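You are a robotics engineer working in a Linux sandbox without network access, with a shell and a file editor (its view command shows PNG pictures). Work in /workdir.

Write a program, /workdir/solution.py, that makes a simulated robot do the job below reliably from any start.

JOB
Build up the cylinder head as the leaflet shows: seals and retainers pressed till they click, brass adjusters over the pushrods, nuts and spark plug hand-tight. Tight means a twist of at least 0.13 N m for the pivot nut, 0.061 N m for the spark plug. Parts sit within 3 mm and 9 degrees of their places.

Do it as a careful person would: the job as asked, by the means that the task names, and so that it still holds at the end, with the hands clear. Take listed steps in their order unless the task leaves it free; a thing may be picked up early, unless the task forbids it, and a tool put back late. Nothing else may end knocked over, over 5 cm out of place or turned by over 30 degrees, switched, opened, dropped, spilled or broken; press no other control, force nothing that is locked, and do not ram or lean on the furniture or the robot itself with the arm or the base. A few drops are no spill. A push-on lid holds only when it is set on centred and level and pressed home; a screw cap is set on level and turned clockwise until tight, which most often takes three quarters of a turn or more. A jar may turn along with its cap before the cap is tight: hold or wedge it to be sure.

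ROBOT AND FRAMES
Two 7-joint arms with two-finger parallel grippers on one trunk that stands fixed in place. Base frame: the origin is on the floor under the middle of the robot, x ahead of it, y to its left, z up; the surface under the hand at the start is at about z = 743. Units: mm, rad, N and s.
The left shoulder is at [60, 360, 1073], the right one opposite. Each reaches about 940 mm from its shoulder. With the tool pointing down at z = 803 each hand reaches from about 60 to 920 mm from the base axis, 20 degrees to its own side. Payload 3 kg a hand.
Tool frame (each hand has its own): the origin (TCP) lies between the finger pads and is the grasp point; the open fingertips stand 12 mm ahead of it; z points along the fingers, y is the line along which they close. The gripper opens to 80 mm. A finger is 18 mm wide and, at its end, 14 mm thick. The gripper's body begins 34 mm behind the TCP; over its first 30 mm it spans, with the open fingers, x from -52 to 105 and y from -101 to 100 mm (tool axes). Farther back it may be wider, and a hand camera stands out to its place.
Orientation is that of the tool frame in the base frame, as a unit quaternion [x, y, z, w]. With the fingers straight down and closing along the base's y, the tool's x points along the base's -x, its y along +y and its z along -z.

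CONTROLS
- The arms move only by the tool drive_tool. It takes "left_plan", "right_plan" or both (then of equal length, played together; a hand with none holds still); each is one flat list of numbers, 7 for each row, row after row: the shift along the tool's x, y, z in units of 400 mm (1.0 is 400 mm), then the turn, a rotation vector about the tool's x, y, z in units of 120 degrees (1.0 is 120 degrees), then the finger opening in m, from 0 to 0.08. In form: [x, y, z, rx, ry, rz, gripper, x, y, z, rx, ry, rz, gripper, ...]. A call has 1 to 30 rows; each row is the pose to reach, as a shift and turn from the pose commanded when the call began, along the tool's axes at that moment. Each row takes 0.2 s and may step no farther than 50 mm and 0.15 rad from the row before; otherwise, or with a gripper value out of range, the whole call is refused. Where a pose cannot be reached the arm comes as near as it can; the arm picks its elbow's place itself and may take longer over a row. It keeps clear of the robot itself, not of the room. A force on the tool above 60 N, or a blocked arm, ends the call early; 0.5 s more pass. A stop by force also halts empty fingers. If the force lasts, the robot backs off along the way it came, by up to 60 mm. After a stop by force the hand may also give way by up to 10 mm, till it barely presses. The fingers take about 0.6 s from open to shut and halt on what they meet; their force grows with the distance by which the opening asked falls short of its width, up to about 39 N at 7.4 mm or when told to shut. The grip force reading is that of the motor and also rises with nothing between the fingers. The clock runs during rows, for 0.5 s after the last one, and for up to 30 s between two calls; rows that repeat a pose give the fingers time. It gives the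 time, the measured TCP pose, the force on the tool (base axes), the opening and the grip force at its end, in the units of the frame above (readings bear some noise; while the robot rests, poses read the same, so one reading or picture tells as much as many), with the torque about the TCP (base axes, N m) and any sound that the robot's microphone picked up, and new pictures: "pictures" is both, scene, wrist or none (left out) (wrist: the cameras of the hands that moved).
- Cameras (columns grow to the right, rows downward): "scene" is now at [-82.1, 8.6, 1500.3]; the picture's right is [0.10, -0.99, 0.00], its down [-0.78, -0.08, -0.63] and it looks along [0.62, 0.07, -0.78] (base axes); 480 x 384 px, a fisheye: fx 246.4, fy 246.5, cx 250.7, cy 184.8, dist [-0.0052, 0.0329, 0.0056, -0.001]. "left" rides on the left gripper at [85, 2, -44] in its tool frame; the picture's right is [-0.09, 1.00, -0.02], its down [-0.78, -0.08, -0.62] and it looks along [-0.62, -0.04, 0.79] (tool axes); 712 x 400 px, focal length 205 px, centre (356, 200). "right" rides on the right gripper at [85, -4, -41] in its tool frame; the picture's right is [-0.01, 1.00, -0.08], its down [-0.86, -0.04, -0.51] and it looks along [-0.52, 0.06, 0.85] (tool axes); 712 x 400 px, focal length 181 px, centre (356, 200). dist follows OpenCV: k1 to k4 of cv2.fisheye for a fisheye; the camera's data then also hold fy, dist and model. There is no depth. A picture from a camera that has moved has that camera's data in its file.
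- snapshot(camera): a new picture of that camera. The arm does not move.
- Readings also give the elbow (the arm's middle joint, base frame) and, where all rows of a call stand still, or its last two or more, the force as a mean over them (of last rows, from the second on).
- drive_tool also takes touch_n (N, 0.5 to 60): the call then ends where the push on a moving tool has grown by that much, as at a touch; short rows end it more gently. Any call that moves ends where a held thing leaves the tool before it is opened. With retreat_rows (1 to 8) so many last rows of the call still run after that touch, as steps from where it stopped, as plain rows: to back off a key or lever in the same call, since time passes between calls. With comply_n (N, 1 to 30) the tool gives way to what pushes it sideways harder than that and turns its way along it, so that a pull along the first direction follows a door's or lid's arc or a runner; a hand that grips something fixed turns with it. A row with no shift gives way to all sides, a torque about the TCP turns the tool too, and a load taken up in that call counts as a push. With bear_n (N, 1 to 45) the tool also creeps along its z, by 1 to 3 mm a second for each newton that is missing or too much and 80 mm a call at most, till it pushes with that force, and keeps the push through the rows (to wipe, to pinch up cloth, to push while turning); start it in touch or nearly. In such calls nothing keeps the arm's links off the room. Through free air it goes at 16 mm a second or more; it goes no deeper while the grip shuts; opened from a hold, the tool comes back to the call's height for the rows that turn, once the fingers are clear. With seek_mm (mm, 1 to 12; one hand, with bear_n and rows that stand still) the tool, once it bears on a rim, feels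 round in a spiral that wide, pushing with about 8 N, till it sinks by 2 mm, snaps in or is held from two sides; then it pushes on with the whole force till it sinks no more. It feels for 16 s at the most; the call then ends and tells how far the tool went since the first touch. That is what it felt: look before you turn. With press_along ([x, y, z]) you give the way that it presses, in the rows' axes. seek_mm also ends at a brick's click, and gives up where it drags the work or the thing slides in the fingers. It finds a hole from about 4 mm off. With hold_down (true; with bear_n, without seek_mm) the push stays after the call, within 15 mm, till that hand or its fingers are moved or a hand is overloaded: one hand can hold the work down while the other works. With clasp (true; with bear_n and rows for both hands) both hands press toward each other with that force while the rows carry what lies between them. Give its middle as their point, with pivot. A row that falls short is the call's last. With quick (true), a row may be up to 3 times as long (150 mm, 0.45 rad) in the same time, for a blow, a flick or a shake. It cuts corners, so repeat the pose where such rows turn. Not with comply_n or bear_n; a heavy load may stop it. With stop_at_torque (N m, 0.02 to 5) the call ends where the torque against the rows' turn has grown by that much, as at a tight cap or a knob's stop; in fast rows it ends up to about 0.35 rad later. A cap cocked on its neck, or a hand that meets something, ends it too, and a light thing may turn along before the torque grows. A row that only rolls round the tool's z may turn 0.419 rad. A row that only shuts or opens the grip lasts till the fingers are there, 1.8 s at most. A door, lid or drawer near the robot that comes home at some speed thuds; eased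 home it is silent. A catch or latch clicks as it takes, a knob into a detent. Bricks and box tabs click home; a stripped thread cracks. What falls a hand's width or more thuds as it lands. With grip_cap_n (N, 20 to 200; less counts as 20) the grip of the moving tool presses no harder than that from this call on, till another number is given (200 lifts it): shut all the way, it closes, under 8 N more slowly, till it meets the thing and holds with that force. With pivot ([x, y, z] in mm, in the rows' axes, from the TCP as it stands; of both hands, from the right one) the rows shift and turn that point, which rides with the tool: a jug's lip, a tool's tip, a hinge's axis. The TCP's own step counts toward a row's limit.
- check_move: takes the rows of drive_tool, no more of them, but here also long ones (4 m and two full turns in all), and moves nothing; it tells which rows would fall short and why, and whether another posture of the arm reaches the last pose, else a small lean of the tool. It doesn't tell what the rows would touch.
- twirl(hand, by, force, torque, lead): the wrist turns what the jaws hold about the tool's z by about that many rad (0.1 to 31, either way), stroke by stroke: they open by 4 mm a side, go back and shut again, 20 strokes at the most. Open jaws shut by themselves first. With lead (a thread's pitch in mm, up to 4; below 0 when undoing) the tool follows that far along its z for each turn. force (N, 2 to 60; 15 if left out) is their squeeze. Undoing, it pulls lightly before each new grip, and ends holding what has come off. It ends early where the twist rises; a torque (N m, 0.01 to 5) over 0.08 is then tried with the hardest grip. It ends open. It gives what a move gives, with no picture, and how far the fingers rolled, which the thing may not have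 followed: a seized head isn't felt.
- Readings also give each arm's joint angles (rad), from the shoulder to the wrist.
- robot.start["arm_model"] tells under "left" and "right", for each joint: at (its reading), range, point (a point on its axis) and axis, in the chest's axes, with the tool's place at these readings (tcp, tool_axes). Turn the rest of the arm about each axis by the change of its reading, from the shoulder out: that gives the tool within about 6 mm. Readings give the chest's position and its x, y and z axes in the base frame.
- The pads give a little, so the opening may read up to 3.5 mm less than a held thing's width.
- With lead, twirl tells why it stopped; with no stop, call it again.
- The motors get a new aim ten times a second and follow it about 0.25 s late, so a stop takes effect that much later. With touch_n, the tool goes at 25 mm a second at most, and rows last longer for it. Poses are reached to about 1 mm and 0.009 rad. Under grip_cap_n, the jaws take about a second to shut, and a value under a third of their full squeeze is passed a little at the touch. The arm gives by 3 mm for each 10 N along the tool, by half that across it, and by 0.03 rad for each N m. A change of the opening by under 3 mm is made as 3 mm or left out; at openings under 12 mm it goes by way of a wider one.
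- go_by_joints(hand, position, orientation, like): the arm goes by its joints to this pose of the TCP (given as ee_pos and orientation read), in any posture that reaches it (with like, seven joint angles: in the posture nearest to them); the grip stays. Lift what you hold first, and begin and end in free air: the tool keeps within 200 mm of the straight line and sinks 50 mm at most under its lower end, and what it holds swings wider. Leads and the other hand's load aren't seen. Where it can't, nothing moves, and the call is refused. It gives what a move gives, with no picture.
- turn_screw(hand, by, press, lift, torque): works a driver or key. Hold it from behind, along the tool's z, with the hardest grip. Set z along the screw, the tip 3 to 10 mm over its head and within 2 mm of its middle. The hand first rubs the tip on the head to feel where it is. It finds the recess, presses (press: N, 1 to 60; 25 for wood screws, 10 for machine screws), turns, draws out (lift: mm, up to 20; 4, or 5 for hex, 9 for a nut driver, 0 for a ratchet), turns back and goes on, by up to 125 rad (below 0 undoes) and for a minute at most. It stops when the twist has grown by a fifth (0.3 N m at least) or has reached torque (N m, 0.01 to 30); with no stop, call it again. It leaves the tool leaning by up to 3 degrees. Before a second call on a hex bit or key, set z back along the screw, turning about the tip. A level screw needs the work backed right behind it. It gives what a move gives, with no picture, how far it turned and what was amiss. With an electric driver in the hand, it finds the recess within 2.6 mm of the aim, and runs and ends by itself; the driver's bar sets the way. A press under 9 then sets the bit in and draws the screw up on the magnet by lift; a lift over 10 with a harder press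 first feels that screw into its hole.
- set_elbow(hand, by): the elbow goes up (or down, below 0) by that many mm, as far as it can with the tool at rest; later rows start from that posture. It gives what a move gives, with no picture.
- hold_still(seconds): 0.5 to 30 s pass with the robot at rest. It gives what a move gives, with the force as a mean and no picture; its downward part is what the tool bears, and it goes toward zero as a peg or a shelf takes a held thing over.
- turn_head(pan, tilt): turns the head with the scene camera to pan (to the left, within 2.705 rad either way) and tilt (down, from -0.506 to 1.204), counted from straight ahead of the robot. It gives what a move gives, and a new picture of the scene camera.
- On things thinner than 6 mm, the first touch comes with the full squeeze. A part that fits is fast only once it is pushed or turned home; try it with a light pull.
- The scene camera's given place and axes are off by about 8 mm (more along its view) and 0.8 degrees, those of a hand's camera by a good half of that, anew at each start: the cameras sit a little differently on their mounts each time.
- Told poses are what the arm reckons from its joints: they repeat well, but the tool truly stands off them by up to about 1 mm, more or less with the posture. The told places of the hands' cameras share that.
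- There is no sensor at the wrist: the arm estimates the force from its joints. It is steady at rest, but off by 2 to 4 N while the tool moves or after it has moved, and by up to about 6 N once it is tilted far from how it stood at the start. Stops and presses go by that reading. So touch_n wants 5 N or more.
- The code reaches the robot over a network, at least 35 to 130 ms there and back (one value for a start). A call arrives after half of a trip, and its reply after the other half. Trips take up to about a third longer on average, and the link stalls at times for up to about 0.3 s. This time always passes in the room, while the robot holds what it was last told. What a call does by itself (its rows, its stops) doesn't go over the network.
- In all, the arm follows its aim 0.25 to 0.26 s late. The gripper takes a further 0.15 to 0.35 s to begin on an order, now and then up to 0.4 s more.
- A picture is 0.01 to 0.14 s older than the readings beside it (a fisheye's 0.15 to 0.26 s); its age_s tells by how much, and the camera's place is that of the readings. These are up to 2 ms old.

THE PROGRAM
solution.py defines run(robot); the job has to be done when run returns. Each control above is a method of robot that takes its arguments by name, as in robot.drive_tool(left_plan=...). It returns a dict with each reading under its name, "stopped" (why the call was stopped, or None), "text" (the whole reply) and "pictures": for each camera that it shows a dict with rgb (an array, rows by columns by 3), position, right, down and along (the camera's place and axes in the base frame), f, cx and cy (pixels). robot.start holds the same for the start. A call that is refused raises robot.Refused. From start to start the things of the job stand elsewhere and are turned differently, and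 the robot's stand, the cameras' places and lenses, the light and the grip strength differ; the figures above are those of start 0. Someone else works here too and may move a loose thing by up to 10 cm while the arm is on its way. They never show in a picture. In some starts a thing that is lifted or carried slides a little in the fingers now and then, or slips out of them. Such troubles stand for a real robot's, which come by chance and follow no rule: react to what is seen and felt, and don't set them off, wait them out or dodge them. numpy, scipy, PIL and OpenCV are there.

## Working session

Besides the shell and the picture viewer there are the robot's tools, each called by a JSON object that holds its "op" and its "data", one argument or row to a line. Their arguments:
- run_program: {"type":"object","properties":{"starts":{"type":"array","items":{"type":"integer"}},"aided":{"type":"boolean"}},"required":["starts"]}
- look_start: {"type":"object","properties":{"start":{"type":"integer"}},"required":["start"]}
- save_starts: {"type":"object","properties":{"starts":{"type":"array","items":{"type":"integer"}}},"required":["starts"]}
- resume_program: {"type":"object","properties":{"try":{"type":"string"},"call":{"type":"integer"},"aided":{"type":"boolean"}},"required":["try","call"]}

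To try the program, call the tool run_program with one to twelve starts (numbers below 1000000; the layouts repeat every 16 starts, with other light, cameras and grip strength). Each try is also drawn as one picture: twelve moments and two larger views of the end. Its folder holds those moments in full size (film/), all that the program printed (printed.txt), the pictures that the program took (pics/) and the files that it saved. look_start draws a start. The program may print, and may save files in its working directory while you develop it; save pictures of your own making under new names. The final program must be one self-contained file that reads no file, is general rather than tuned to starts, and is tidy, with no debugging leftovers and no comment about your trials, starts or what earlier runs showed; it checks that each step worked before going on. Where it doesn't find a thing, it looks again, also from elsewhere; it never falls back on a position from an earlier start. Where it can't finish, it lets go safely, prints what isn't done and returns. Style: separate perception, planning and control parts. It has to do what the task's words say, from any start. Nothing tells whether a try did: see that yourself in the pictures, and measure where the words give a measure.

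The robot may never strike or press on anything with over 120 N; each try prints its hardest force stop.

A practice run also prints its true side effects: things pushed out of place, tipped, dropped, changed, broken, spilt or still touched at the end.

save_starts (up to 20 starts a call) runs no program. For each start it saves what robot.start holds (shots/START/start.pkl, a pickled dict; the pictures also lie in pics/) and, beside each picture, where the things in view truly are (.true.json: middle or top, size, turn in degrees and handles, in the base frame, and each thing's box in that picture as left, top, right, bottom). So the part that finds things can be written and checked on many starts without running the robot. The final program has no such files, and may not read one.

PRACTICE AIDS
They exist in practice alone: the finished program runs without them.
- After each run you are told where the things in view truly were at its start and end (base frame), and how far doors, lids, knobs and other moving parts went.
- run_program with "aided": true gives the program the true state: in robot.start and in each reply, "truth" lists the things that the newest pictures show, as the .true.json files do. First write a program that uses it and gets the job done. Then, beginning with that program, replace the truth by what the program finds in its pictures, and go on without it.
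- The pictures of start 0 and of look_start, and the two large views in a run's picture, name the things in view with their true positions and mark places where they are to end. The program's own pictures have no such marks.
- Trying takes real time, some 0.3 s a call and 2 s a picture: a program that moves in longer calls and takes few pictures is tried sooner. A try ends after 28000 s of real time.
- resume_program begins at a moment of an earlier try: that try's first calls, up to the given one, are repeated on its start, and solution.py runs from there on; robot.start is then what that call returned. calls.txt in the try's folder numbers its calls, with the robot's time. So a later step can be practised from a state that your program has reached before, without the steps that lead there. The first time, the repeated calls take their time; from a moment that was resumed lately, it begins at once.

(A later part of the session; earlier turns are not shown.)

```bash
cd /workdir && cat src/f_reach.py src/g_plan.py
```

```text
# ======================================================================================
# Planning: stances and reach
# ======================================================================================

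SIDE = {"left": 1, "right": -1}
SHOULDER = {hand: np.array([60.0, 360.0 * side, 1073.0]) for hand, side in SIDE.items()}
WRIST_BACK, WRIST_OFFSET, FULL_STRETCH = 207.0, 88.0, 708.0
UPPER_ARM, FOREARM, FOREARM_CRANK = 326.6, 392.8, rad(12.1)
YAW_MIDDLE, YAW_PLAY = rad(45), rad(155)


def attitude(yaw, tilt):
    return turn(Z * yaw) @ turn(Y * tilt) @ DOWN


@dataclass(frozen=True)
class Stance:
    """A pose of a hand whose fingers close along a level line.

    At yaw 0 the camera is on the robot's side; a positive tilt raises the camera.
    """

    p: np.ndarray
    yaw: float
    tilt: float = 0.0

    @cached_property
    def pose(self):
        return Pose(self.p, attitude(self.yaw, self.tilt))

    def moved(self, by):
        return replace(self, p=self.p + by)

    def at_height(self, z):
        return self.moved(Z * (z - self.p[2]))

    def toward(self, other, share):
        return Stance(self.p + share * (other.p - self.p),
                      self.yaw + share * (other.yaw - self.yaw),
                      self.tilt + share * (other.tilt - self.tilt))

    def angle_to(self, other):
        return np.hypot(other.yaw - self.yaw, other.tilt - self.tilt)

    def resembles(self, other):
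        return norm((other.p - self.p)[:2]) < 20 and self.angle_to(other) < 0.5


def easy_yaw(hand, p):
    """The yaw at which the wrist's last joint is in the middle of its range."""
    return heading(p - SHOULDER[hand]) - SIDE[hand] * YAW_MIDDLE


def stance_for(hand, p, yaw, tilt=0.0):
    """The stance with its yaw counted so that the wrist gets there within its range."""
    middle = easy_yaw(hand, p)
    return Stance(np.asarray(p, float), middle + wrap(yaw - middle), tilt)


def stance_of(hand, pose, roll):
    """The stance of a measured pose, with its yaw counted as the wrist's last joint is wound."""
    wound = easy_yaw(hand, pose.p) + SIDE[hand] * (roll + YAW_MIDDLE)
    yaw = wound + wrap(heading(pose.R[:, 1]) - np.pi / 2 - wound)
    along = turn(-Z * yaw) @ pose.R[:, 2]
    return Stance(pose.p, yaw, np.arctan2(-along[0], -along[2]))


def wrist_of(hand, pose):
    along = pose.R[:, 2]
    flange = pose.p - WRIST_BACK * along
    inward = SHOULDER[hand] - flange
    return flange + WRIST_OFFSET * unit(inward - along * (inward @ along))


def stretch(hand, stance):
    return norm(wrist_of(hand, stance.pose) - SHOULDER[hand])


def wrist_bend(hand, stance):
    """How far the hand is bent down from the line of the forearm; a straight wrist is apt to flip over."""
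    line = wrist_of(hand, stance.pose) - SHOULDER[hand]
    outward, length, along = unit(line * [1, 1, 0]), norm(line), stance.pose.R[:, 2]
    rise = np.arccos(min((length ** 2 + FOREARM ** 2 - UPPER_ARM ** 2) / (2 * length * FOREARM), 1))
    return np.arcsin(line[2] / length) - rise - FOREARM_CRANK + np.pi / 2 - np.arctan2(along @ outward, -along[2])


def in_reach(hand, stance, slack=0.0):
    twist = abs(stance.yaw - easy_yaw(hand, stance.p))
    return twist < YAW_PLAY + slack / 100 and 205 - slack < stretch(hand, stance) < FULL_STRETCH + slack


def brought_in_reach(hand, stance):
    """The stance moved toward or away from the shoulder till the arm is at ease, if that can be done."""
    outward = unit((stance.p - SHOULDER[hand]) * [1, 1, 0])
    moved = (stance.moved(by * outward) for by in sorted(span(500, 10), key=abs))
    return next((s for s in moved if 240 <= stretch(hand, s) <= FULL_STRETCH - 25), stance)


def rest_stance(hand):
    return Stance(np.array([330.0, 540.0 * SIDE[hand], 1110.0]), 0.0)


def survey_stances(hand, head):
    """Stances from which a hand sees its side of the table, and the head from several sides."""
    side, table = SIDE[hand], head.pose.at_height(TABLE_GUESS).p
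    looks = [(-190, 300, 240, 0), (50, 330, 310, 0), (40, 120, 310, -90),
             (-100, 90, 240, -45), (-180, 40, 240, 0), (-90, -70, 240, 35)]
    return [brought_in_reach(hand, stance_for(hand, table + head.pose.R @ [x, side * y, z],
                                              heading(head.pose.R[:, 0]) + side * rad(yaw)))
            for x, y, z, yaw in looks]


# ======================================================================================
# Planning: room and routes
# ======================================================================================

SNUG, TIGHT, ROOMY, WIDE = 1, 2, 6, 16
LOW_CARRY = 45.0


class Relief:
    """The height of whatever stands highest, on a millimetre grid over the bench."""

    HALF = np.array([520, 760])

    def __init__(self, bench, bodies, ground=None):
        self.frame, self.level, self.grown = bench.head.pose.at_height(0), bench.level, {}
        self.heights = np.full(2 * self.HALF, self.level, np.float32) if ground is None else ground.heights.copy()
        for body in bodies:
            xs, ys = (np.arange(cells.min() - 1, cells.max() + 2) for cells in self.cells(body.hull))
            spots = self.frame.apply(grid(xs - self.HALF[0], ys - self.HALF[1], self.level))
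            entry = body.entries(body.pose.at_height(self.level + 1e5).p, spots.reshape(-1, 3)).min(0)
            tops = self.level + 1e5 * (1 - np.minimum(entry, 1)).reshape(len(xs), len(ys))
            self.heights[np.ix_(xs, ys)] = np.maximum(self.heights[np.ix_(xs, ys)], tops)

    def cells(self, points):
        cells = np.rint(self.frame.local(points)[:, :2]).astype(int) + self.HALF
        return tuple(np.clip(cells, 1, 2 * self.HALF - 2).T)

    def headroom(self, points, margin):
        """How far the points could sink before one comes on anything within margin beside it."""
        if margin not in self.grown:
            self.grown[margin] = cv2.dilate(self.heights, np.ones((2 * margin + 1,) * 2, np.uint8))
        return (points[:, 2] - self.grown[margin][self.cells(points)]).min()


@cache
def fixed_relief(bench):
    return Relief(bench, [replace(bench.table, solids=WALL), *bench.fixed])


@cache
def finger_points(opening):
    """Points on the fingers, but for their very tips, which may come down to the ground."""
    return np.concatenate([solid.shell(4.5) for solid in fingers(opening, FINGER_TIP - 3)])


def hand_points(camera):
    """Points on the palm, the wrist and the camera with its stalk, in the tool frame."""
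    case = camera.apply(CAMERA_CASE.shell(6))
    stalk = np.linspace((35, 0, -92), case.mean(0), 12)[:, None] + 9 * np.r_[np.eye(3), -np.eye(3)]
    shells = [s.shell(6) for s in PALM] + [s.shell(14) for s in WRIST]
    return np.concatenate([case, stalk.reshape(-1, 3), *shells])


def steps_along(way, length=14.0, angle=0.12):
    """Stances along a way, with both its ends."""
    return [way[0]] + [a.toward(b, share) for a, b in zip(way, way[1:])
                       for share in shares(max(norm(b.p - a.p) / length, a.angle_to(b) / angle), 1.0)[1:]]


class Room:
    """Tells how much room a hand and its load have on the bench as it is, but for one part."""

    FOREARM = Round(70, -75, 0).shell(20)

    def __init__(self, bench, cameras, but=None):
        self.relief = Relief(bench, bench.part_bodies(but), fixed_relief(bench))
        self.bodies = {hand: hand_points(camera) for hand, camera in cameras.items()}

    def headrooms(self, hand, stance, opening, margin, held=None):
        pose = stance.pose
        yield self.relief.headroom(pose.apply(finger_points(round(opening))), margin)
        for thinning in (23, 1):
            yield self.relief.headroom(pose.apply(self.bodies[hand][::thinning]), margin) - min(margin, ROOMY)
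        yield self.relief.headroom(wrist_of(hand, pose) + self.FOREARM, WIDE)
        if held:
            yield self.relief.headroom(pose.apply(held.shell), margin)

    def admits(self, hand, stance, opening, margin, rise=0.0, held=None):
        """Whether the hand can come straight down to a stance from rise above it."""
        return (all(room >= 0 for room in self.headrooms(hand, stance, opening, margin, held))
                and in_reach(hand, stance) and in_reach(hand, stance.moved(Z * rise)))

    def safe_height(self, hand, stance, opening, held):
        """The lowest height at which the hand may travel through the place of a stance."""
        lowest = stance.pose.apply(held.shell if held else [Z * FINGER_TIP])[:, 2].min()
        spare = min(self.headrooms(hand, stance, opening, WIDE, held)) - WIDE
        return stance.p[2] - min(spare, lowest - self.relief.level - LOW_CARRY)

    def routes(self, hand, a, b, opening, held):
        middle = a.toward(b, 0.5)
        inward = unit((SHOULDER[hand] - middle.p) * [1, 1, 0])
        for detour in [[]] + [[middle.moved(by * inward)] for by in (110, 220, -110)]:
            path = steps_along([a, *detour, b])
            heights = np.array([self.safe_height(hand, s, opening, held) for s in path])
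            low, top = max(a.p[2], heights[0] + 2), heights.max()
            start = path[max(np.argmax(heights > low) - 2, 0)] if held and not detour else a
            way = [a.at_height(low), start.at_height(low)] * (start is not a)
            way += [start.at_height(max(low, top))] + [s.at_height(max(s.p[2], top)) for s in (*detour, b)]
            yield [*way, b]

    def route(self, hand, a, b, opening, held=None):
        """Stances from a up, across and down to b, as well in reach as can be. A load stays low while it can."""
        tried = []
        for way in self.routes(hand, a, b, opening, held):
            tried.append((-sum(not in_reach(hand, s, slack=8) for s in steps_along(way)), way))
            if tried[-1][0] == 0:
                break
        return best_scored(tried)[1]
```

```bash
cd /workdir && cat src/g_ways.py
```

```text
# ======================================================================================
# Planning: how each part gets to its place
# ======================================================================================


@dataclass(frozen=True)
class Thread:
    pitch: float
    tight: float  # N m
    tips: float  # lowest height of the fingertips while they turn


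@dataclass(frozen=True)
class Fitting:
    """How a kind of part is held and where it goes; heights are of its underside, in the head frame."""

    width: float  # between the fingers
    tips: float  # height of the fingertips on the upright part
    spots: tuple
    mouth: float  # where it first meets its stem or bore
    seated: float  # where it ends when it has been set in
    final: float
    steepest: float = 19.0  # tilt of the hand, in degrees, with which it may be set in
    straddle: float = None  # for parts that click: the width of the stem beside which the fingertips press
    thread: Thread = None


def both_sides(x):
    return tuple((x, y) for y in SIDES)


# In the leaflet's order.
FITTINGS = {
    "seal": Fitting(12.4, 4.0, both_sides(VALVE_X), VALVE_TOP, 4.3, 3.1, straddle=8.3),
    "spring": Fitting(20.5, 12.0, both_sides(VALVE_X), VALVE_TOP, -0.6, -0.6),
    "retainer": Fitting(21.5, 0.3, both_sides(VALVE_X), VALVE_TOP, 27.0, 26.4, straddle=11.0),
    "pushrod": Fitting(6.0, 72.0, both_sides(PUSHROD_X), GUIDE_TOP, -50.5, -50.5, 56.0),
    "rocker": Fitting(16.0, 1.0, both_sides(0.0), STUD_TOP, 36.9, 36.9, 33.0),
    "nut": Fitting(13.8, 3.5, both_sides(0.0), STUD_TOP, 53.6, 48.0, thread=Thread(1.0, 0.13, 56.7)),
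    "plug": Fitting(13.0, 45.0, ((0.0, PLUG_Y),), BOSS_TOP, -5.8, -13.4, 56.0, thread=Thread(1.25, 0.061, 36.0)),
}
PLACES = [(kind, spot) for kind, fitting in FITTINGS.items() for spot in fitting.spots]
# Where long parts that lie flat can be gripped, the best place first: height on the part, and width there.
HOLDS = {"plug": ((47, 13.0), (18, 20.6), (57, 13.0), (8, 20.6)),
         "pushrod": tuple((height, 6.0) for height in (76, 45, 60, 30, 14))}
LOOK_RISE, HOVER, RELEASE = 50.0, 5.0, 7.5
STROKE = 16.0


@dataclass(frozen=True)
class Grasp:
    hand: str
    stance: Stance
    width: float
    opening: float
    held: Part  # in the tool frame


def seated_part(head, kind, spot, height):
    return Part(kind, Body(SHAPES[kind], Pose(head.place([*spot, height]), head.pose.R), head.scale))


def sits_well(seen, due, leeway):
    """Whether a part stands no more than leeway over where it is due, and a rocker straight."""
    skew = heading(due.body.pose.R.T @ seen.body.pose.R[:, 0]) * (seen.kind == "rocker")
    return seen.middle[2] - due.middle[2] < leeway and abs(skew) < rad(5)


def upright_tilt(held):
    """The hand's tilt at which the part in it stands upright."""
    axis = held.body.pose.R[:, 2]
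    return np.arctan2(axis[0], -axis[2]) if abs(axis[1]) < 0.5 else np.pi


def holding_at(hand, held, origin, yaw, tilt):
    """The stance that brings the held part's origin to a point."""
    return stance_for(hand, origin - attitude(yaw, tilt) @ held.body.pose.p, yaw, tilt)


def seat_stance(hand, held, head, spot, yaw):
    """The stance near a yaw that holds a part upright on its seat, a rocker pointing at the pushrod."""
    tilt = upright_tilt(held)
    if held.kind == "rocker":
        yaw = heading(head.pose.R[:, 0]) - heading(attitude(0, tilt) @ held.body.pose.R[:, 0])
    return holding_at(hand, held, head.place([*spot, FITTINGS[held.kind].seated]), yaw, tilt)


def following(stance, old, new):
    """A stance moved along with a resting part from its old to its new pose."""
    change = new.body.pose @ old.body.pose.inverse()
    return Stance(change.apply(stance.p), stance.yaw + heading(change.R[:, 0]), stance.tilt)


def strain(hand, stance):
    """A cost for stances near the limits of the arm."""
    twist, length = abs(stance.yaw - easy_yaw(hand, stance.p)), stretch(hand, stance)
    excesses = twist - 2.2, (length - 660) / 40, (260 - length) / 60, 3 * (0.2 - wrist_bend(hand, stance))
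    return sum(max(excess, 0) for excess in excesses)


def grip_lines(part):
    """(cost, centre, yaw, width) of the level lines along which fingers can close on a part."""
    body, kind = part.body, part.kind
    width, length = FITTINGS[kind].width * body.scale, np.ptp(part.shell @ part.level_axis)
    if kind == "rocker":
        width = np.ptp(part.shell @ np.cross(Z, part.level_axis))
        lines = [(abs(x) / 8, x, 0, width) for x in (0, -8, 8, -14, 16)]
    elif kind in SQUAT or not part.lying:
        period = 90 if part.lying else 60 if kind == "nut" else 10
        lines = [(abs(wrap(a, period)) / 10 + abs(x) / 3 + 3 * endwise, x, a, length if endwise else width)
                 for a, x in itertools.product(range(0, 180, 10), span(8 if part.lying else 4, 4))
                 for endwise in [part.lying and 45 < a < 135] if abs(wrap(a, period)) < 25 + 10 * part.lying]
    else:
        lines = [(3 * bool(rank), (z - middle_of(kind)[2]) * body.scale, 0, across * body.scale)
                 for rank, (z, across) in enumerate(HOLDS[kind])]
    if kind == "rocker" or (kind == "plug" and part.lying):
        lines += [(4 + abs(a) / 8 + abs(x) / 3, x, 90 + a, length) for a in (0, -8, 8) for x in (0, -4, 4)]
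    along = heading(part.level_axis)
    return [(cost, part.middle + x * turn(Z * rad(a)) @ part.level_axis, along + rad(a + half), width)
            for cost, x, a, width in lines for half in (0, 180) if width < 76]


def tip_depth(tilt):
    """How far the lowest corner of the fingertips lies under the TCP."""
    return FINGER_TIP * np.cos(tilt) + 8 * abs(np.sin(tilt))


def ways_to_grip(part, tilts):
    """(cost, stance, width) of the grips on a resting part."""
    foot = part.shell[:, 2].min()
    for (cost, centre, yaw, width), degrees in itertools.product(grip_lines(part), tilts):
        tilt = rad(degrees)
        tips = max(foot + 0.8, centre[2] - 10) if part.lying else foot + FITTINGS[part.kind].tips * part.body.scale
        tcp = centre + turn(Z * yaw) @ X * 6 * np.sin(tilt) * (not part.lying)
        yield cost + abs(degrees) / 10, Stance(tcp, yaw, tilt).at_height(tips + tip_depth(tilt)), width


class Planner:
    """Plans the handling of one part among all the other things."""

    TILTS = (0, -6, 6, -12, 12, -18, 18, -24, 24, 32, 38, 45)
    LEVEL = dict(zip(TILTS, TILTS))
    RIGHTING = ({48: -27, -27: 48}, {48: -24, -24: 48}, {45: -21, -21: 45}, {-18: 45})

    def __init__(self, bench, cameras, part=None, active=None):
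        self.bench, self.cameras, self.active = bench, cameras, active
        self.room = Room(bench, cameras, but=part)
        self.facing = heading(bench.head.pose.R[:, 0])

    def in_sight(self, hand, stance, part):
        eye, top = stance.pose.apply(self.cameras[hand].p), part.middle * [1, 1, 0] + Z * part.shell[:, 2].max()
        return self.bench.is_on_head(part) or not any(body.hides(eye, top[None]).any() for body in self.bench.fixed)

    def grasps(self, part, tilts=TILTS, margins=(ROOMY, TIGHT)):
        """Feasible grasps of a resting part: roomy and easy ones, and those of the active hand, first."""
        options = []
        for (cost, grip, width), hand in itertools.product(ways_to_grip(part, tilts), HANDS):
            stance = stance_for(hand, grip.p, grip.yaw, grip.tilt)
            if in_reach(hand, stance) and wrist_bend(hand, stance) > -0.15:
                cost += strain(hand, stance) + 0.15 * abs(stance.yaw - self.facing) + 0.3 * (hand != self.active)
                options += [(cost + 1.5 * (margin < ROOMY), hand, stance, width, margin) for margin in margins]
        for _, hand, stance, width, margin in sorted(options, key=lambda option: option[0]):
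            skewed = np.ptp(part.body.hull @ stance.pose.R[:, 1]) - 3 if part.lying and part.kind in SQUAT else 0
            opening = min(max(width, skewed) + (9 if margin < ROOMY else 18), 80.0)
            if (self.room.admits(hand, stance, opening, margin, LOOK_RISE)
                    and self.in_sight(hand, stance.moved(Z * LOOK_RISE * (margin < ROOMY)), part)):
                yield Grasp(hand, stance, width, opening, part.carried(stance.pose.inverse()))

    def seatings(self, hand, held, spot):
        """Feasible stances in which the hand holds a part seated at a spot of the head."""
        head, fitting = self.bench.head, FITTINGS[held.kind]
        yaws = self.facing + rad(np.arange(0, 360, 360 if held.kind == "rocker" else 15))
        stances = [seat_stance(hand, held, head, spot, yaw) for yaw in yaws]
        options = [(strain(hand, s) + 0.5 * abs(s.yaw - self.facing) + extra, s, margin)
                   for s in stances for extra, margin in ((0, ROOMY), (0.1 + abs(s.tilt), SNUG))]
        rise = (fitting.mouth - fitting.seated) * head.scale + HOVER
        for _, stance, margin in sorted(options, key=lambda option: option[0]):
            if self.room.admits(hand, stance, fitting.width * head.scale + RELEASE, margin, rise):
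                yield stance

    def direct_ways(self, part, spot, margins=(ROOMY, TIGHT)):
        """Pairs of a grasp and a seating with which a part goes straight to its place."""
        fitting, hopeless = FITTINGS[part.kind], set()
        lean = np.degrees(np.arccos(np.clip(part.uprightness, -1, 1)))
        tilts = [t for t in self.TILTS if abs(t - lean) <= fitting.steepest]
        for grasp in self.grasps(part, tilts, margins):
            tilt, held = round(np.degrees(upright_tilt(grasp.held))), grasp.held.body.pose
            key = grasp.hand, tilt, round(held.p[0]), part.kind == "rocker" and held.R[0, 0] > 0
            if abs(tilt) <= fitting.steepest and grasp.width < 1.2 * fitting.width and key not in hopeless:
                seatings = list(itertools.islice(self.seatings(grasp.hand, grasp.held, spot), 3))
                yield from ((grasp, seating) for seating in seatings)
                if not seatings:
                    hopeless.add(key)

    @cached_property
    def free_spots(self):
        """Bare spots well within the table, those that suit both hands first."""
        frame, disc = self.bench.head.pose.at_height(self.bench.level + 1), Round(40, 0, 1).shell(12)
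        spots = frame.apply(grid(span(200, 40), span(320, 40), 0)).reshape(-1, 3)
        spots = [s for s in spots if overhang(self.bench.table, s) < -80 and self.room.relief.headroom(s + disc, WIDE) > 0]
        return sorted(spots, key=lambda s: max(norm(s - shoulder) for shoulder in SHOULDER.values()))[:10]

    def set_downs(self, hand, held, width, tilt):
        """Stances with a given tilt that rest a held part on a free spot."""
        margin = ROOMY if rad(-22) < tilt < rad(46) else TIGHT
        for place, degrees in itertools.product(self.free_spots, (0, 45, -45, 90, -90, 135, -135, 180)):
            yaw = self.facing + rad(degrees)
            turned = held.carried(Pose(R=attitude(yaw, tilt)))
            stance = stance_for(hand, place - turned.middle, yaw, tilt)
            stance = stance.at_height(self.bench.level + max(-turned.shell[:, 2].min(), tip_depth(tilt)))
            if strain(hand, stance) < 0.3 and self.room.admits(hand, stance, min(width + 12, 80), margin, LOOK_RISE):
                yield stance

    def relays(self, part, tilts=LEVEL, wanted=bool, margins=(ROOMY, TIGHT)):
        """Pairs of a grasp and a set-down after which the part rests as wanted; tilts pairs their tilts."""
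        def ends_well(released):
            after = come_to_rest(released, self.bench.level)
            steady = abs(after.body.pose.R[2] @ released.body.pose.R[2]) > 0.85 and np.ptp(after.shell[:, 2]) < 32
            return steady and wanted(after)

        hopeless = set()
        for grasp in self.grasps(part, list(tilts), margins):
            tilt = tilts[round(np.degrees(grasp.stance.tilt))]
            if part.kind == "pushrod":
                tilt = np.clip(round(wrap(np.degrees(upright_tilt(grasp.held)) - 90, 180)), -21, 45)  # laid flat
            key = grasp.hand, tilt, round(grasp.width), part.lying and upright_tilt(grasp.held) > 0
            if key not in hopeless:
                stances = itertools.islice(self.set_downs(grasp.hand, grasp.held, grasp.width, rad(tilt)), 24)
                stances = list(itertools.islice((s for s in stances if ends_well(grasp.held.carried(s.pose))), 2))
                yield from ((grasp, stance) for stance in stances)
                if not stances:
                    hopeless.add(key)

    def rightings(self, part):
        for tilts in self.RIGHTING[2 * (part.kind != "retainer" or part.lying):]:  # a disc needs the fullest turn
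            yield from self.relays(part, tilts, lambda after: after.uprightness > part.uprightness + 0.5)

    def relay_ways(self, part, spot):
        """Ways to set a part down where it can be gripped better, or more nearly upright if it has tumbled."""
        if part.kind in HOLDS or part.uprightness > 0.5:
            yield from self.relays(part, wanted=lambda after: any(self.direct_ways(after, spot, [ROOMY])))
        else:
            if not self.bench.is_on_head(part):
                yield from self.rightings(part)
            yield from self.relays(part, wanted=lambda after: any(self.rightings(after)))

    def vantages(self, hand, stances, opening):
        """The stances, each moved as far as it takes to be in reach and clear of everything."""
        for stance in stances:
            for _ in range(2):
                stance = brought_in_reach(hand, stance)
                stance = stance.at_height(max(stance.p[2], self.room.safe_height(hand, stance, opening, None)))
            if in_reach(hand, stance):
                yield stance

    def inspection_stances(self, point, yaw):
        """Hands and their stances close over a point on the head; the active hand's, from its yaw on, first."""
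        for hand in sorted(HANDS, key=lambda h: h != self.active):
            yaws = (yaw if hand == self.active else self.facing) + rad([0, 40, -40])
            yield from ((hand, s) for s in self.vantages(hand, [stance_for(hand, point, y) for y in yaws], 50))

    def search_stances(self, hand, point):
        """Stances from which a hand sees the ground round a point from three sides."""
        yaws = self.facing + SIDE[hand] * rad([0, -80, 60])
        stances = [stance_for(hand, point - 30 * turn(Z * yaw) @ X, yaw) for yaw in yaws]
        return self.vantages(hand, [stance.at_height(self.bench.level + 170) for stance in stances], 80)

    def working_stance(self, point, opening, yaws):
        """A hand and its upright stance with the fingertips at a point, with a yaw as near to its own in yaws as can be."""
        options = [(strain(hand, stance) + abs(change) / 90 + 0.8 * (hand != self.active), hand, stance)
                   for hand, change in itertools.product(HANDS, span(180, 15))
                   for stance in [stance_for(hand, point + Z * FINGER_TIP, yaws[hand] + rad(change))]]
        options.sort(key=lambda option: option[0])
        return next((o[1:] for o in options if self.room.admits(*o[1:], opening, SNUG, 30)), options[0][1:])

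    def rod_grasps(self, rod):
        """A grasp of a standing pushrod for each hand and for a few tilts."""
        for tilt, hand in itertools.product((0, 12, -12, 24, -24), HANDS):
            yield from itertools.islice((g for g in self.grasps(rod, [tilt]) if g.hand == hand), 1)

    def rake_stroke(self, part, hand, rod):
        """Two stances between which a held pushrod nudges a part toward where it can be gripped."""
        part = come_to_rest(part, part.middle[2] - self.room.relief.headroom(part.middle[None], 0))
        outline = part.shell * [1, 1, 0] + Z * (part.shell[:, 2].min() + 4)
        outline += 0.15 * (part.middle - outline) * [1, 1, 0]
        directions = [turn(Z * (self.facing + rad(degrees))) @ X for degrees in range(0, 360, 15)]
        strokes = [(d, self.stroke_along(part, d, hand, rod)) for d in directions]
        for distance in range(10, 260, 10):
            strokes = [(d, s) for d, s in strokes if s and self.room.relief.headroom(outline + distance * d, 0) > 0]
            for direction, stroke in strokes:
                if (in_reach(hand, stroke[0].moved(distance * direction), slack=-10)
                        and any(self.grasps(part.carried(Pose(distance * direction)), [0], [ROOMY]))):
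                    return stroke
        return None

    def stroke_along(self, part, direction, hand, rod):
        track = part.middle - np.outer(np.arange(50), direction)
        behind = track[np.argmax(part.body.distance(track) > 6)] * [1, 1, 0] + Z * (part.shell[:, 2].min() + 2.5)
        stances = [holding_at(hand, rod, behind, self.facing + rad(d), upright_tilt(rod)) for d in range(0, 360, 15)]
        stances.sort(key=lambda s: strain(hand, s) + 0.15 * abs(s.yaw - self.facing))
        for margin, start in itertools.product((ROOMY, TIGHT), stances):
            stroke = start, start.moved((STROKE + 3) * direction)
            if (all(self.room.admits(hand, s, 6, margin, 30) and self.room.admits(hand, s, 6, SNUG, held=rod) for s in stroke)
                    and self.in_sight(hand, stroke[1].moved(30 * Z), part.carried(Pose(STROKE * direction)))):
                return stroke
        return None
```

```bash
cd /workdir && cat src/h_arm.py src/i_crew.py
```

```text
# ======================================================================================
# Control: one arm
# ======================================================================================

TOUCH = 7.0


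class Setback(Exception):
    """A step went wrong in a way that a fresh look and another try may mend."""


class FellShort(Setback):
    """A move through what seemed free air did not arrive."""


def eased_rows(a, b, stride):
    """Stances from a to b, no more than stride apart, that start and end gently."""
    needed = max(norm(b.p - a.p) / stride, a.angle_to(b) / 0.135)
    if needed < 1e-3:
        return []
    for count in itertools.count(1):
        steps = np.minimum(np.minimum(np.arange(count) + 1, count - np.arange(count)), 3) / 3
        steps = np.maximum(steps, min(1, 2 / stride))
        if steps.sum() >= needed:
            return [a.toward(b, share) for share in np.cumsum(steps) / steps.sum()]


class Arm:
    """Drives a hand through stances; keeps track of the pose last commanded and of what it holds."""

    def __init__(self, robot, hand):
        self.robot, self.hand = robot, hand
        self.reply = robot.start
        self.asked = self.opening
        self.held, self.held_width = None, 0.0
        self.clicks = 0
        self.fix = np.zeros(6)
        self.mounts = []
        self.accept_pose()

    def reading(self, name):
        return self.reply[f"{self.hand}_{name}"]

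    @property
    def pose(self):
        axes = Rotation.from_quat(self.reading("orientation")).as_matrix()
        return Pose(self.reading("ee_pos"), axes)

    @property
    def measured(self):
        return stance_of(self.hand, self.pose, self.reading("joint angles")[6])

    @property
    def opening(self):
        return min(float(self.reading("opening")), 80.0)

    @property
    def force(self):
        return np.array(self.reading("ft_force"), float)

    @property
    def lost_its_load(self):
        return self.held is not None and self.opening < min(self.held_width - 3, 0.6 * self.held_width)

    @property
    def mount(self):
        """The camera's told place in the tool frame."""
        axes = Rotation.from_matrix([m.R for m in self.mounts]).mean().as_matrix()
        return Pose(np.mean([m.p for m in self.mounts], 0), axes)

    def accept_pose(self):
        """Take the measured pose for the commanded one, after a call that moved by itself."""
        self.aim, self.stance = self.pose, self.measured

    def order(self, control, **arguments):
        try:
            self.reply = control(**arguments)
        except self.robot.Refused as refusal:
            raise Setback(f"the robot refused ({refusal})") from refusal
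        self.clicks += any(sound in str(self.reply.get("heard")) for sound in ("snap", "click"))

    def plan_for(self, poses):
        numbers = []
        for pose in poses:
            step = self.aim.inverse() @ pose
            numbers += [*(step.p / 400), *(turn_vector(step.R) / rad(120)), self.asked / 1000]
        return {f"{self.hand}_plan": [float(n) for n in numbers]}

    def can_follow(self, way):
        rows = [stance.pose for stance in steps_along([self.stance, *way], 600, 1.3)[1:31]]
        try:
            return "every row is in reach" in self.robot.check_move(**self.plan_for(rows))["text"]
        except self.robot.Refused:
            return False

    def rows_along(self, way, stride):
        return [row for a, b in zip((self.stance, *way), way) for row in eased_rows(a, b, stride)] or [way[-1]]

    def play(self, rows, picture=False, **options):
        plan = self.plan_for(row.pose for row in rows)
        self.order(self.robot.drive_tool, **plan, pictures="wrist" if picture else "none", **options)
        stopped, reached = self.reply["stopped"], self.pose.p
        if stopped and "row's line" not in stopped:
            self.accept_pose()
        else:
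            ends = steps_along([self.stance, *rows], 0.2) if stopped else rows[-1:]
            self.stance = min(ends, key=lambda stance: norm(stance.p - reached))
            self.aim = self.stance.pose
        if self.lost_its_load:
            raise Setback(f"the {self.held.kind} slipped out of the fingers")
        return stopped

    def straighten(self):
        """Turn a hand that a stop has left aslant back to its stance."""
        slant = norm(turn_vector(self.aim.R.T @ self.stance.pose.R))
        if slant > 0.06:
            poses = (self.aim.toward(self.stance.pose, share) for share in shares(slant, 0.1))
            self.order(self.robot.drive_tool, **self.plan_for(poses))
            self.accept_pose()

    def drive(self, rows, opening=None, picture=False, **options):
        """Play any number of rows; gives why they were stopped, or None."""
        self.straighten()
        self.asked = self.asked if opening is None else opening
        while rows:
            batch = list(itertools.takewhile(lambda row: self.stance.angle_to(row) < 3, rows[:30]))
            rows = rows[len(batch):]
            if self.play(batch, picture and not rows, **options):
                break
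        return self.reply["stopped"]

    def go(self, *way, stride=45, opening=None, picture=False):
        """Move through free air."""
        stopped = self.drive(self.rows_along(way, stride) + [way[-1]] * picture, opening, picture)
        miss = way[-1].pose.inverse() @ self.pose
        if norm(self.force) < 2 * TOUCH:
            self.aim = self.aim.toward(self.pose, 1.0 if norm(miss.p) > 2.5 else 0.3)
        if stopped or norm(miss.p) > 10 or norm(turn_vector(miss.R)) > 0.1:
            self.accept_pose()
            raise FellShort(f"a move fell short ({stopped})")

    def feel(self, *way, stride=4, picture=False):
        """Move slowly till something is touched; gives the distance that is left."""
        self.drive(self.rows_along(way, stride), picture=picture, touch_n=TOUCH)
        return norm(way[-1].p - self.pose.p)

    def insert(self, height, near):
        """Lower the held part, feeling round for its stem or bore; gives whether it came near the height."""
        for width in (3, 5, 0):
            self.feel(self.stance.at_height(height - 4), stride=3)
            if self.pose.p[2] - height < near:
                return True
            if width:
                down = [float(n) for n in -self.aim.R[2]]
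                outcome = self.drive([self.stance] * 8, bear_n=9, seek_mm=width, press_along=down)
                near += 1.5 * ("held from two sides" in str(outcome))
                self.accept_pose()
        return False

    def press(self, limit, depth):
        """Push down, giving way sideways, till a click, the limit of force or the depth; then ease off."""
        clicks, floor = self.clicks, self.stance.moved(-Z * depth)
        self.feel(floor, stride=3)
        idle = self.force
        for _ in range(22):
            if self.clicks > clicks or self.force[2] > limit or self.pose.p[2] < floor.p[2]:
                break
            step = min(3.0, (limit + 3 - self.force[2]) / 4.5)
            if self.play([self.stance.moved((self.force - idle) * [0.1, 0.1, 0] - Z * step)]):
                break
        self.play([replace(self.stance, p=self.pose.p + Z * rise) for rise in (-2, 0, 0)])

    def twirl(self, by, torque, lead):
        """Screw in what stands between the fingers; gives the turn made and whether it came tight."""
        self.order(self.robot.twirl, hand=self.hand, by=float(by), force=60, torque=torque, lead=float(lead))
        self.asked = self.opening
        self.accept_pose()
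        return abs(float(self.reply.get("fingers rolled", 0))), "torque asked" in str(self.reply["stopped"])

    def close_gently(self, width):
        """Close by small steps on something that cannot give way, and let the hand give way instead."""
        for opening in np.arange(width + 2, width - 5, -3):
            self.drive([self.stance] * 3, opening=opening, comply_n=5)
            self.accept_pose()

    def shut(self):
        self.drive([self.stance] * 2, opening=0.0, picture=True)
        self.held_width = self.opening

    def release(self, opening, rows=2):
        self.held = None
        if norm(self.pose.p - self.aim.p) > 1.5:
            self.play([replace(self.stance, p=self.pose.p)])
        self.drive([self.stance] * rows, opening=min(opening, 80.0))

    def raise_elbow(self):
        """Keep the arm from drifting, move by move, into a twisted posture."""
        if abs(self.reading("joint angles")[2]) > 0.4:
            with suppress(Setback):
                self.order(self.robot.set_elbow, hand=self.hand, by=250)
                self.accept_pose()

    @property
    def flipped(self):
        return abs(self.reading("joint angles")[4]) > 2

    def swing_to(self, stance):
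        """Go to a stance by the joints, into a posture like the one at the start."""
        self.order(self.robot.go_by_joints, hand=self.hand, position=stance.p.tolist(),
                   orientation=Rotation.from_matrix(stance.pose.R).as_quat().tolist(),
                   like=list(self.robot.start[f"{self.hand}_joint angles"]))
        self.accept_pose()

    def view(self):
        """The hand camera's picture of the present moment."""
        if self.hand not in (self.reply.get("pictures") or {}):
            self.reply = {**self.reply, "pictures": self.robot.snapshot(camera=self.hand)["pictures"]}
        picture = self.reply["pictures"][self.hand]
        self.mounts.append(self.pose.inverse() @ told_camera(picture))
        return View(self.hand, picture, self.mount, self.fix, self.opening)


# ======================================================================================
# Control: getting about and looking round
# ======================================================================================

TRANSIT_HEIGHT = 1075.0


class Impasse(Exception):
    """The job cannot be taken any further."""


class Crew:
    """Moves the two arms over the bench, one at a time, and finds out what is where."""

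    def __init__(self, robot):
        self.arms = {hand: Arm(robot, hand) for hand in HANDS}
        self.arm = self.arms["left"]
        self.bench = None
        self.failures = []  # stances that did not work; one that is listed twice is not tried again
        self.tour_shifts = itertools.cycle([(0, 0, 0), (60, 0, 0), (0, 90, 0), (0, -90, 0), (-50, 0, 0)])

    @property
    def cameras(self):
        return {hand: arm.mount @ Pose(arm.fix[:3]) for hand, arm in self.arms.items()}

    @property
    def clicks(self):
        return sum(arm.clicks for arm in self.arms.values())

    def planner(self, part=None):
        return Planner(self.bench, self.cameras, part, self.arm.hand)

    def use(self, hand):
        """Make a hand the working one, with the other out of its way. Both are empty."""
        if self.arm.flipped:
            self.unwind()
        for arm in self.arms.values():
            if arm.hand != hand and norm(arm.stance.p - rest_stance(arm.hand).p) > 20:
                self.arm = arm
                self.travel(rest_stance(arm.hand))
        self.arm = self.arms[hand]
        return self.arm

    def unwind(self):
        """Take an arm whose wrist has flipped over high up, and swing it back to rest."""
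        with suppress(Setback):
            self.arm.go(self.arm.stance.at_height(TRANSIT_HEIGHT), stride=25)
        if self.arm.pose.p[2] > TRANSIT_HEIGHT - 40:
            with suppress(Setback):
                self.arm.swing_to(rest_stance(self.arm.hand))

    def travel(self, goal, opening=None, picture=False):
        arm = self.arm
        if self.bench is None:
            way = [arm.stance.at_height(TRANSIT_HEIGHT), goal.at_height(TRANSIT_HEIGHT), goal]
        else:
            widest = max(arm.opening, opening or 0)
            way = Room(self.bench, self.cameras).route(arm.hand, arm.stance, goal, widest, arm.held)
        try:
            arm.go(*way, opening=opening, picture=picture)
        except FellShort:
            self.failures += [goal, goal]
            raise
        if not arm.held:
            arm.raise_elbow()

    def look(self, stance, opening=None):
        self.travel(stance, opening, picture=True)
        return self.arm.view()

    def rise(self):
        """Lift the hand straight up, clear of everything near it."""
        arm = self.arm
        height = Room(self.bench, self.cameras).safe_height(arm.hand, arm.stance, 80, arm.held)
        arm.go(arm.stance.at_height(max(height, arm.stance.p[2])), stride=25)

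    def first_followable(self, options):
        """The first (grasp, stance, ...) for which the robot confirms that it can get to both."""
        room, refusals = Room(self.bench, self.cameras), Counter()
        for option in itertools.islice(options, 200):
            grasp, stance = option[:2]
            key = grasp.hand, round(4 * grasp.stance.yaw), round(4 * stance.yaw)
            barred = any(sum(map(s.resembles, self.failures)) >= 2 for s in (grasp.stance, stance))
            if refusals[key] < 2 and refusals.total() < 30 and not barred:
                arm = self.use(grasp.hand)
                way = room.route(arm.hand, arm.stance, grasp.stance, grasp.opening)
                if arm.can_follow(way + room.route(arm.hand, grasp.stance, stance, grasp.opening, grasp.held)):
                    return option
                refusals[key] += 1
        return None

    def tour(self, head):
        """Views of the whole table from both hands, from other places each time."""
        views, shift = [], head.pose.R @ next(self.tour_shifts)
        for hand in sorted(HANDS, key=lambda h: h != self.arm.hand):
            arm = self.use(hand)
            for index, stance in enumerate(survey_stances(hand, adjusted(head, shift))):
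                (arm.go if index and not self.bench else self.travel)(stance, opening=80, picture=True)
                views.append(arm.view())
        return views

    def overviews(self):
        """Pairs of views from high up: first from where the hands are, then from elsewhere."""
        yield [arm.view() for arm in self.arms.values()]
        for x, y in ((430, 60), (430, 300), (600, 160)):
            yield [self.look(Stance(np.array([x, y * SIDE[self.use(hand).hand], TRANSIT_HEIGHT]), 0.0), 80)
                   for hand in HANDS]

    def survey(self, kinds):
        for views in self.overviews():
            guess = find_head(views)
            if guess:
                views += self.tour(guess)
                self.bench = find_bench(views, guess)
            if self.bench:
                self.bench.loose = find_parts(views, self.bench, kinds, tumbled=False)
                return
        raise Impasse("the cylinder head was not found")

    def search(self, kinds, near=None):
        """Look for missing parts round the place where one was last seen, then all over the table."""
        bench = self.bench
        if near is not None:
            hand = min(HANDS, key=lambda h: norm(near - SHOULDER[h]) - 120 * (h == self.arm.hand))
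            self.use(hand)
            views = [self.look(stance, 80) for stance in self.planner().search_stances(hand, near)]
            found = find_parts(views, bench, kinds, tumbled=True, near=near)
            bench.loose += found
            if found:
                return
        bench.loose += find_parts(self.tour(bench.head), bench, kinds, tumbled=True)
```

```bash
cd /workdir && cat src/j_job.py
```

```text
# ======================================================================================
# Control: the job
# ======================================================================================

MOST_STEPS, MOST_REPEATS = 30, 5


class Fitter:
    """Fits the parts one by one, and checks each step before the next."""

    def __init__(self, robot):
        self.crew = Crew(robot)
        self.todo = list(PLACES)
        self.clicks, self.efforts, self.tight = 0, 0, False  # clicks before, and progress since, the last setting in
        self.last_seen = None  # of a part that has gone missing
        self.taken_from = None  # the stance at which the held part was gripped, and the level it stood on

    @property
    def bench(self):
        return self.crew.bench

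    @property
    def arm(self):
        return self.crew.arm

    def loose(self, kind):
        return [part for part in self.bench.loose if part.kind == kind]

    def missing(self):
        known = Counter(part.kind for part in self.bench.loose + self.bench.fitted)
        return list((Counter(kind for kind, _ in PLACES) - known).elements())

    def is_fast(self, kind):
        fitting = FITTINGS[kind]
        return self.tight if fitting.thread else self.crew.clicks > self.clicks or not fitting.straddle

    def build(self):
        self.crew.survey([kind for kind, _ in PLACES])
        if self.missing():
            self.crew.search(self.missing())
        while self.todo:
            self.persist(*self.todo[0])
            self.todo.pop(0)

    def persist(self, kind, spot):
        """Go on with a part, with a recovery after each setback, till it is done."""
        setbacks = Counter()
        for _ in range(MOST_STEPS):
            try:
                self.recover()
                if self.advance(kind, spot):
                    return
            except Setback as setback:
                print(f"{kind}: {setback}")
                setbacks[str(setback)] += 1
                if setbacks[str(setback)] > MOST_REPEATS:
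                    break
        raise Impasse(f"the {kind} could not be fitted")

    def recover(self):
        """Come to an empty hand and to knowing where the parts are."""
        self.empty_hand()
        if self.last_seen is not None:
            near, self.last_seen = self.last_seen, None
            self.crew.search(self.missing(), near)

    def empty_hand(self):
        """Put a part that is still held back where it was, or else on a free spot."""
        arm = self.arm
        if arm.lost_its_load:
            self.last_seen, arm.held = arm.pose.p, None
        if arm.held:
            home, level = self.taken_from
            self.crew.travel(home.moved(Z * 42))
            if arm.insert(home.p[2], 12):
                return self.let_go(level)
            for stance in self.crew.planner().set_downs(arm.hand, arm.held, arm.opening, home.tilt):
                return self.put_down(stance)
            raise Setback("there is no room to put it down")

    def advance(self, kind, spot):
        """Take the next step with a part; gives True once it is seen in its place and is fast."""
        if len(self.bench.fitted) + len(self.todo) == len(PLACES):
            self.fit(kind, spot)
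            return False
        self.inspect(spot)
        if self.is_fast(kind):
            return True
        if self.efforts == 2:
            part = self.bench.fitted.pop()
            self.bench.loose.append(turned_over(part) if kind in SQUAT else part)
            raise Setback("it does not come fast; it may be upside down or cocked")
        (self.tighten if FITTINGS[kind].thread else self.press_home)(kind, spot)
        self.efforts += 1
        return False

    def fit(self, kind, spot):
        """Set a part of the kind in at the spot, or else find one or make one easier to take."""
        if kind == "pushrod" and any(map(self.rake, self.hemmed_in())):
            return
        parts = list(filter(self.bench.is_on_head, self.loose(kind))) or self.loose(kind)
        planners = {part: self.crew.planner(part) for part in parts}
        for part, planner in planners.items():
            if way := self.crew.first_followable(planner.direct_ways(part, spot)):
                self.pick(part, way[0])
                self.set_in(spot, way[1].yaw)
                return
        if not parts:
            self.crew.search(self.missing())
            if not self.loose(kind):
                raise Setback("it is nowhere to be seen")
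        elif not (any(self.relay(p, planners[p].relay_ways(p, spot)) for p in parts) or any(map(self.free, parts))):
            self.bench.loose = [p for p in self.bench.loose if p not in parts or self.bench.is_on_head(p)]
            raise Setback("it lies where the hands cannot get at it")

    def hemmed_in(self):
        """The loose parts that no grasp reaches; they have to be raked out while a pushrod is still at hand."""
        return [part for part in self.bench.loose if not any(self.crew.planner(part).grasps(part))]

    def relay(self, part, ways):
        """Pick a part up and set it down again in one of these ways; gives whether that was possible."""
        if way := self.crew.first_followable(ways):
            self.pick(part, way[0])
            self.put_down(way[1])
        return bool(way)

    def free(self, part):
        """Get at a part: by raking it out, by clearing a neighbour away, or by a very close grip."""
        gaps = {p: p.body.distance(part.shell).min() for p in self.bench.loose if not (p is part or p.is_standing_rod)}
        close, farther = ([(p, (ROOMY, TIGHT)) for p in gaps if a <= gaps[p] < b] for a, b in ((-np.inf, 35), (35, 110)))
        moves = [*close, (part, [SNUG]), (part, [0]), *farther]
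        return self.rake(part) or any(self.relay(p, self.crew.planner(p).relays(p, margins=m)) for p, m in moves)

    def forget(self, part):
        self.bench.loose.remove(part)
        self.last_seen = part.middle

    def look_at(self, part, views):
        """Correct a loose part's pose; a setback if it is gone, or so much turned that the plan is void."""
        before, seen = part.body.pose, sighted(views, part, self.bench)
        if seen is None:
            self.forget(part)
            raise Setback(f"the {part.kind} is not where it was")
        part.body = seen.body
        if norm(turn_vector(seen.body.pose.R @ before.R.T)) > 1:
            part.doubts = max(part.doubts - 1, 0)
            raise Setback(f"the {part.kind} lies another way")

    def pick(self, part, grasp):
        arm, planned = self.crew.use(grasp.hand), replace(part)
        views = [self.crew.look(grasp.stance.moved(Z * LOOK_RISE), grasp.opening)]
        self.look_at(part, views)
        stance = following(grasp.stance, planned, part)
        if arm.feel(stance.moved(Z * (LOOK_RISE - 10)), stance, stride=5, picture=True) > 3.5:
            self.abandon(part, grasp, "the fingers met something")
        views.append(arm.view())
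        if part.doubts and part.kind in SQUAT:
            try:
                self.look_at(part, views)
            except Setback:
                self.crew.rise()
                raise
        _, part.body = refit(views, part.body, (1, 1, 0.8), (2, 1.5), self.bench.obstacles(but=part))
        if self.bench.is_on_head(part):
            arm.close_gently(grasp.width)
        arm.shut()
        if abs(arm.opening - grasp.width) > 3.5:
            self.bench.phantoms += [part] if part.is_standing_rod and arm.opening < 1 else []
            self.abandon(part, grasp, "the grip missed")
        self.bench.loose.remove(part)
        arm.held, self.taken_from = squeezed(arm.view(), part), (arm.stance, part.shell[:, 2].min())

    def abandon(self, part, grasp, reason):
        """Back out of a grasp that has failed; the part will be looked for afresh."""
        self.crew.failures.append(grasp.stance)
        if not self.bench.is_on_head(part):
            self.forget(part)
        self.arm.release(grasp.opening)
        self.crew.rise()
        raise Setback(reason)

    def put_down(self, stance):
        self.crew.travel(stance.moved(Z * 20))
        self.arm.feel(stance.moved(-Z * 8), stride=3)
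        self.let_go(self.bench.level)

    def let_go(self, level):
        """Release a part by degrees, so that a round one comes to rest between the pads and does not roll off."""
        arm = self.arm
        self.bench.loose.append(come_to_rest(arm.held.carried(arm.pose), level))
        arm.release(arm.opening + 5, rows=12)
        arm.release(arm.opening + 6)
        self.crew.rise()

    def line_up(self, spot, yaw):
        """Bring the held part just over its stem or bore; gives the stance that will seat it."""
        arm, head, fitting = self.arm, self.bench.head, FITTINGS[self.arm.held.kind]
        over = Z * ((fitting.mouth - fitting.seated) * head.scale + HOVER)
        for _ in range(2):
            seat = seat_stance(arm.hand, arm.held, head, spot, yaw)
            self.crew.travel(seat.moved(over + 14 * Z))
            arm.feel(seat.moved(over), picture=True)
            view, before = arm.view(), arm.held
            arm.held = after_carrying(view, before)
            if arm.held is before:
                break
            print(f"the {before.kind} has slid in the fingers")
            yaws = [stance.yaw for stance in self.crew.planner().seatings(arm.hand, arm.held, spot)]
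            if not yaws:
                raise Setback("it sits awry in the fingers")
            yaw = min(yaws, key=lambda other: abs(other - seat.yaw))
        seat = seat_stance(arm.hand, arm.held, head_in_view(view, self.bench, arm.held.carried(view.tool)), spot, yaw)
        arm.feel(seat.moved(over - 2 * Z), stride=1)
        return seat

    def set_in(self, spot, yaw):
        arm, kind = self.arm, self.arm.held.kind
        fitting, head = FITTINGS[kind], self.bench.head
        seat, went_in = self.line_up(spot, yaw), False
        self.clicks, self.efforts, self.tight = self.crew.clicks, 0, False
        with suppress(Setback):
            went_in = arm.insert(seat.p[2], min((fitting.mouth - fitting.seated) / 2 + 0.3, 5.0))
        if not (went_in or self.crew.clicks > self.clicks or arm.lost_its_load):
            raise Setback("it did not go in")
        self.bench.fitted.append(seated_part(head, kind, spot, fitting.seated))
        arm.release(fitting.width * head.scale + RELEASE)

    def inspect(self, spot):
        """Make sure by eye that the part that was set in last sits as it should by now."""
        bench, part, seen = self.bench, self.bench.fitted[-1], None
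        fitting, fast = FITTINGS[part.kind], self.is_fast(part.kind)
        home = seated_part(bench.head, part.kind, spot, fitting.final)
        due = home if fast else seated_part(bench.head, part.kind, spot, fitting.seated)
        self.crew.rise()
        for hand, stance in self.crew.planner().inspection_stances(home.middle, self.arm.stance.yaw):
            self.crew.use(hand)
            seen = seen_on_head(self.crew.look(stance, 50), bench, home) or seen
            if seen and sits_well(seen, due, 2.5 if fast else 5.5):
                part.body = due.body
                return
        if seen and fitting.thread:
            self.tight = False
            return
        bench.fitted.pop()
        if seen:
            bench.loose.append(seen)
            raise Setback("it sits askew or too high")
        self.last_seen = home.middle
        raise Setback("it is not on the head")

    def press_home(self, kind, spot):
        """Press on the part's top with both fingertips, till it clicks."""
        part, fitting, scale = self.bench.fitted[-1], FITTINGS[kind], self.bench.head.scale
        top, wide = [*spot, fitting.seated + 2 * middle_of(kind)[2]], fitting.straddle * scale + 9
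        yaws = dict.fromkeys(HANDS, self.arm.stance.yaw)
        hand, stance = self.crew.planner(part).working_stance(self.bench.head.place(top), wide, yaws)
        arm = self.crew.use(hand)
        head = head_in_view(self.crew.look(stance.moved(Z * 30), wide), self.bench)
        if arm.feel(replace(stance, p=head.place(top) + Z * (FINGER_TIP + 3))) > 4:
            raise Setback("the fingers met something")
        arm.release(fitting.straddle * scale + 1.2)
        arm.press(51, 8)

    def tighten(self, kind, spot):
        """Screw a nut or the plug down from above, till it is tight."""
        head, fitting, thread = self.bench.head, FITTINGS[kind], FITTINGS[kind].thread
        opening, tips = fitting.width * head.scale + 12, head.place([*spot, thread.tips])
        yaws = {hand: easy_yaw(hand, tips) for hand in HANDS}
        hand, stance = self.crew.planner(self.bench.fitted[-1]).working_stance(tips, opening, yaws)
        arm = self.crew.use(hand)
        head = head_in_view(self.crew.look(stance.moved(Z * 30), opening), self.bench)
        left, lead = fitting.seated - fitting.final, thread.pitch * head.scale
        for _ in range(6):
            tips = head.place([*spot, thread.tips + np.clip(left, 0, 2 * thread.pitch)])
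            if arm.feel(replace(stance, p=tips + Z * FINGER_TIP)) > 4:
                raise Setback("the fingers met something")
            turned, self.tight = arm.twirl(4 * np.pi, 1.6 * thread.tight, lead)
            left -= thread.pitch * turned / (2 * np.pi)
            if self.tight:
                arm.twirl(1.5, 2.2 * thread.tight, lead)
                return

    def rake(self, part):
        """Nudge a part out into the open with a pushrod, and put that back; gives whether that was possible."""
        if part.is_standing_rod or self.bench.is_on_head(part):
            return False
        planner = self.crew.planner(part)
        options = ((grasp, stroke[0], rod) for rod in self.bench.loose if rod.is_standing_rod
                   for grasp in self.crew.planner(rod).rod_grasps(rod)
                   if (stroke := planner.rake_stroke(part, grasp.hand, grasp.held)))
        option = self.crew.first_followable(options)
        if option is None:
            return False
        grasp, lookout, rod = option
        self.pick(rod, grasp)
        arm = self.arm
        for _ in range(20):
            self.look_at(part, [self.crew.look(lookout.moved(Z * 30))])
            stroke = not any(planner.grasps(part, [0], [ROOMY])) and planner.rake_stroke(part, arm.hand, arm.held)
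            if not stroke:
                break
            start, lookout = stroke
            self.crew.travel(start.moved(Z * 30))
            if arm.feel(start, stride=5) < 4:
                height = arm.pose.p[2] + 2 * bool(arm.reply["stopped"] or arm.force[2] > TOUCH)
                left = arm.feel(start.at_height(height), lookout.at_height(height), stride=5)
                part.body = part.carried(Pose(max(STROKE - left, 0) * unit(lookout.p - start.p))).body
        self.empty_hand()
        return True

    def withdraw(self):
        """Put down what is still held, and take the hands away from the work."""
        if self.bench:
            with suppress(Setback, Impasse):
                self.empty_hand()
        with suppress(Setback):
            self.crew.travel(rest_stance(self.arm.hand))


def run(robot):
    fitter = Fitter(robot)
    try:
        fitter.build()
    except Exception as trouble:
        print(f"Stopped: {trouble!r}")
    fitter.withdraw()
    if fitter.todo:
        print("Not done:", ", ".join(kind for kind, _ in fitter.todo))
    else:
        print("The cylinder head is built up.")
```

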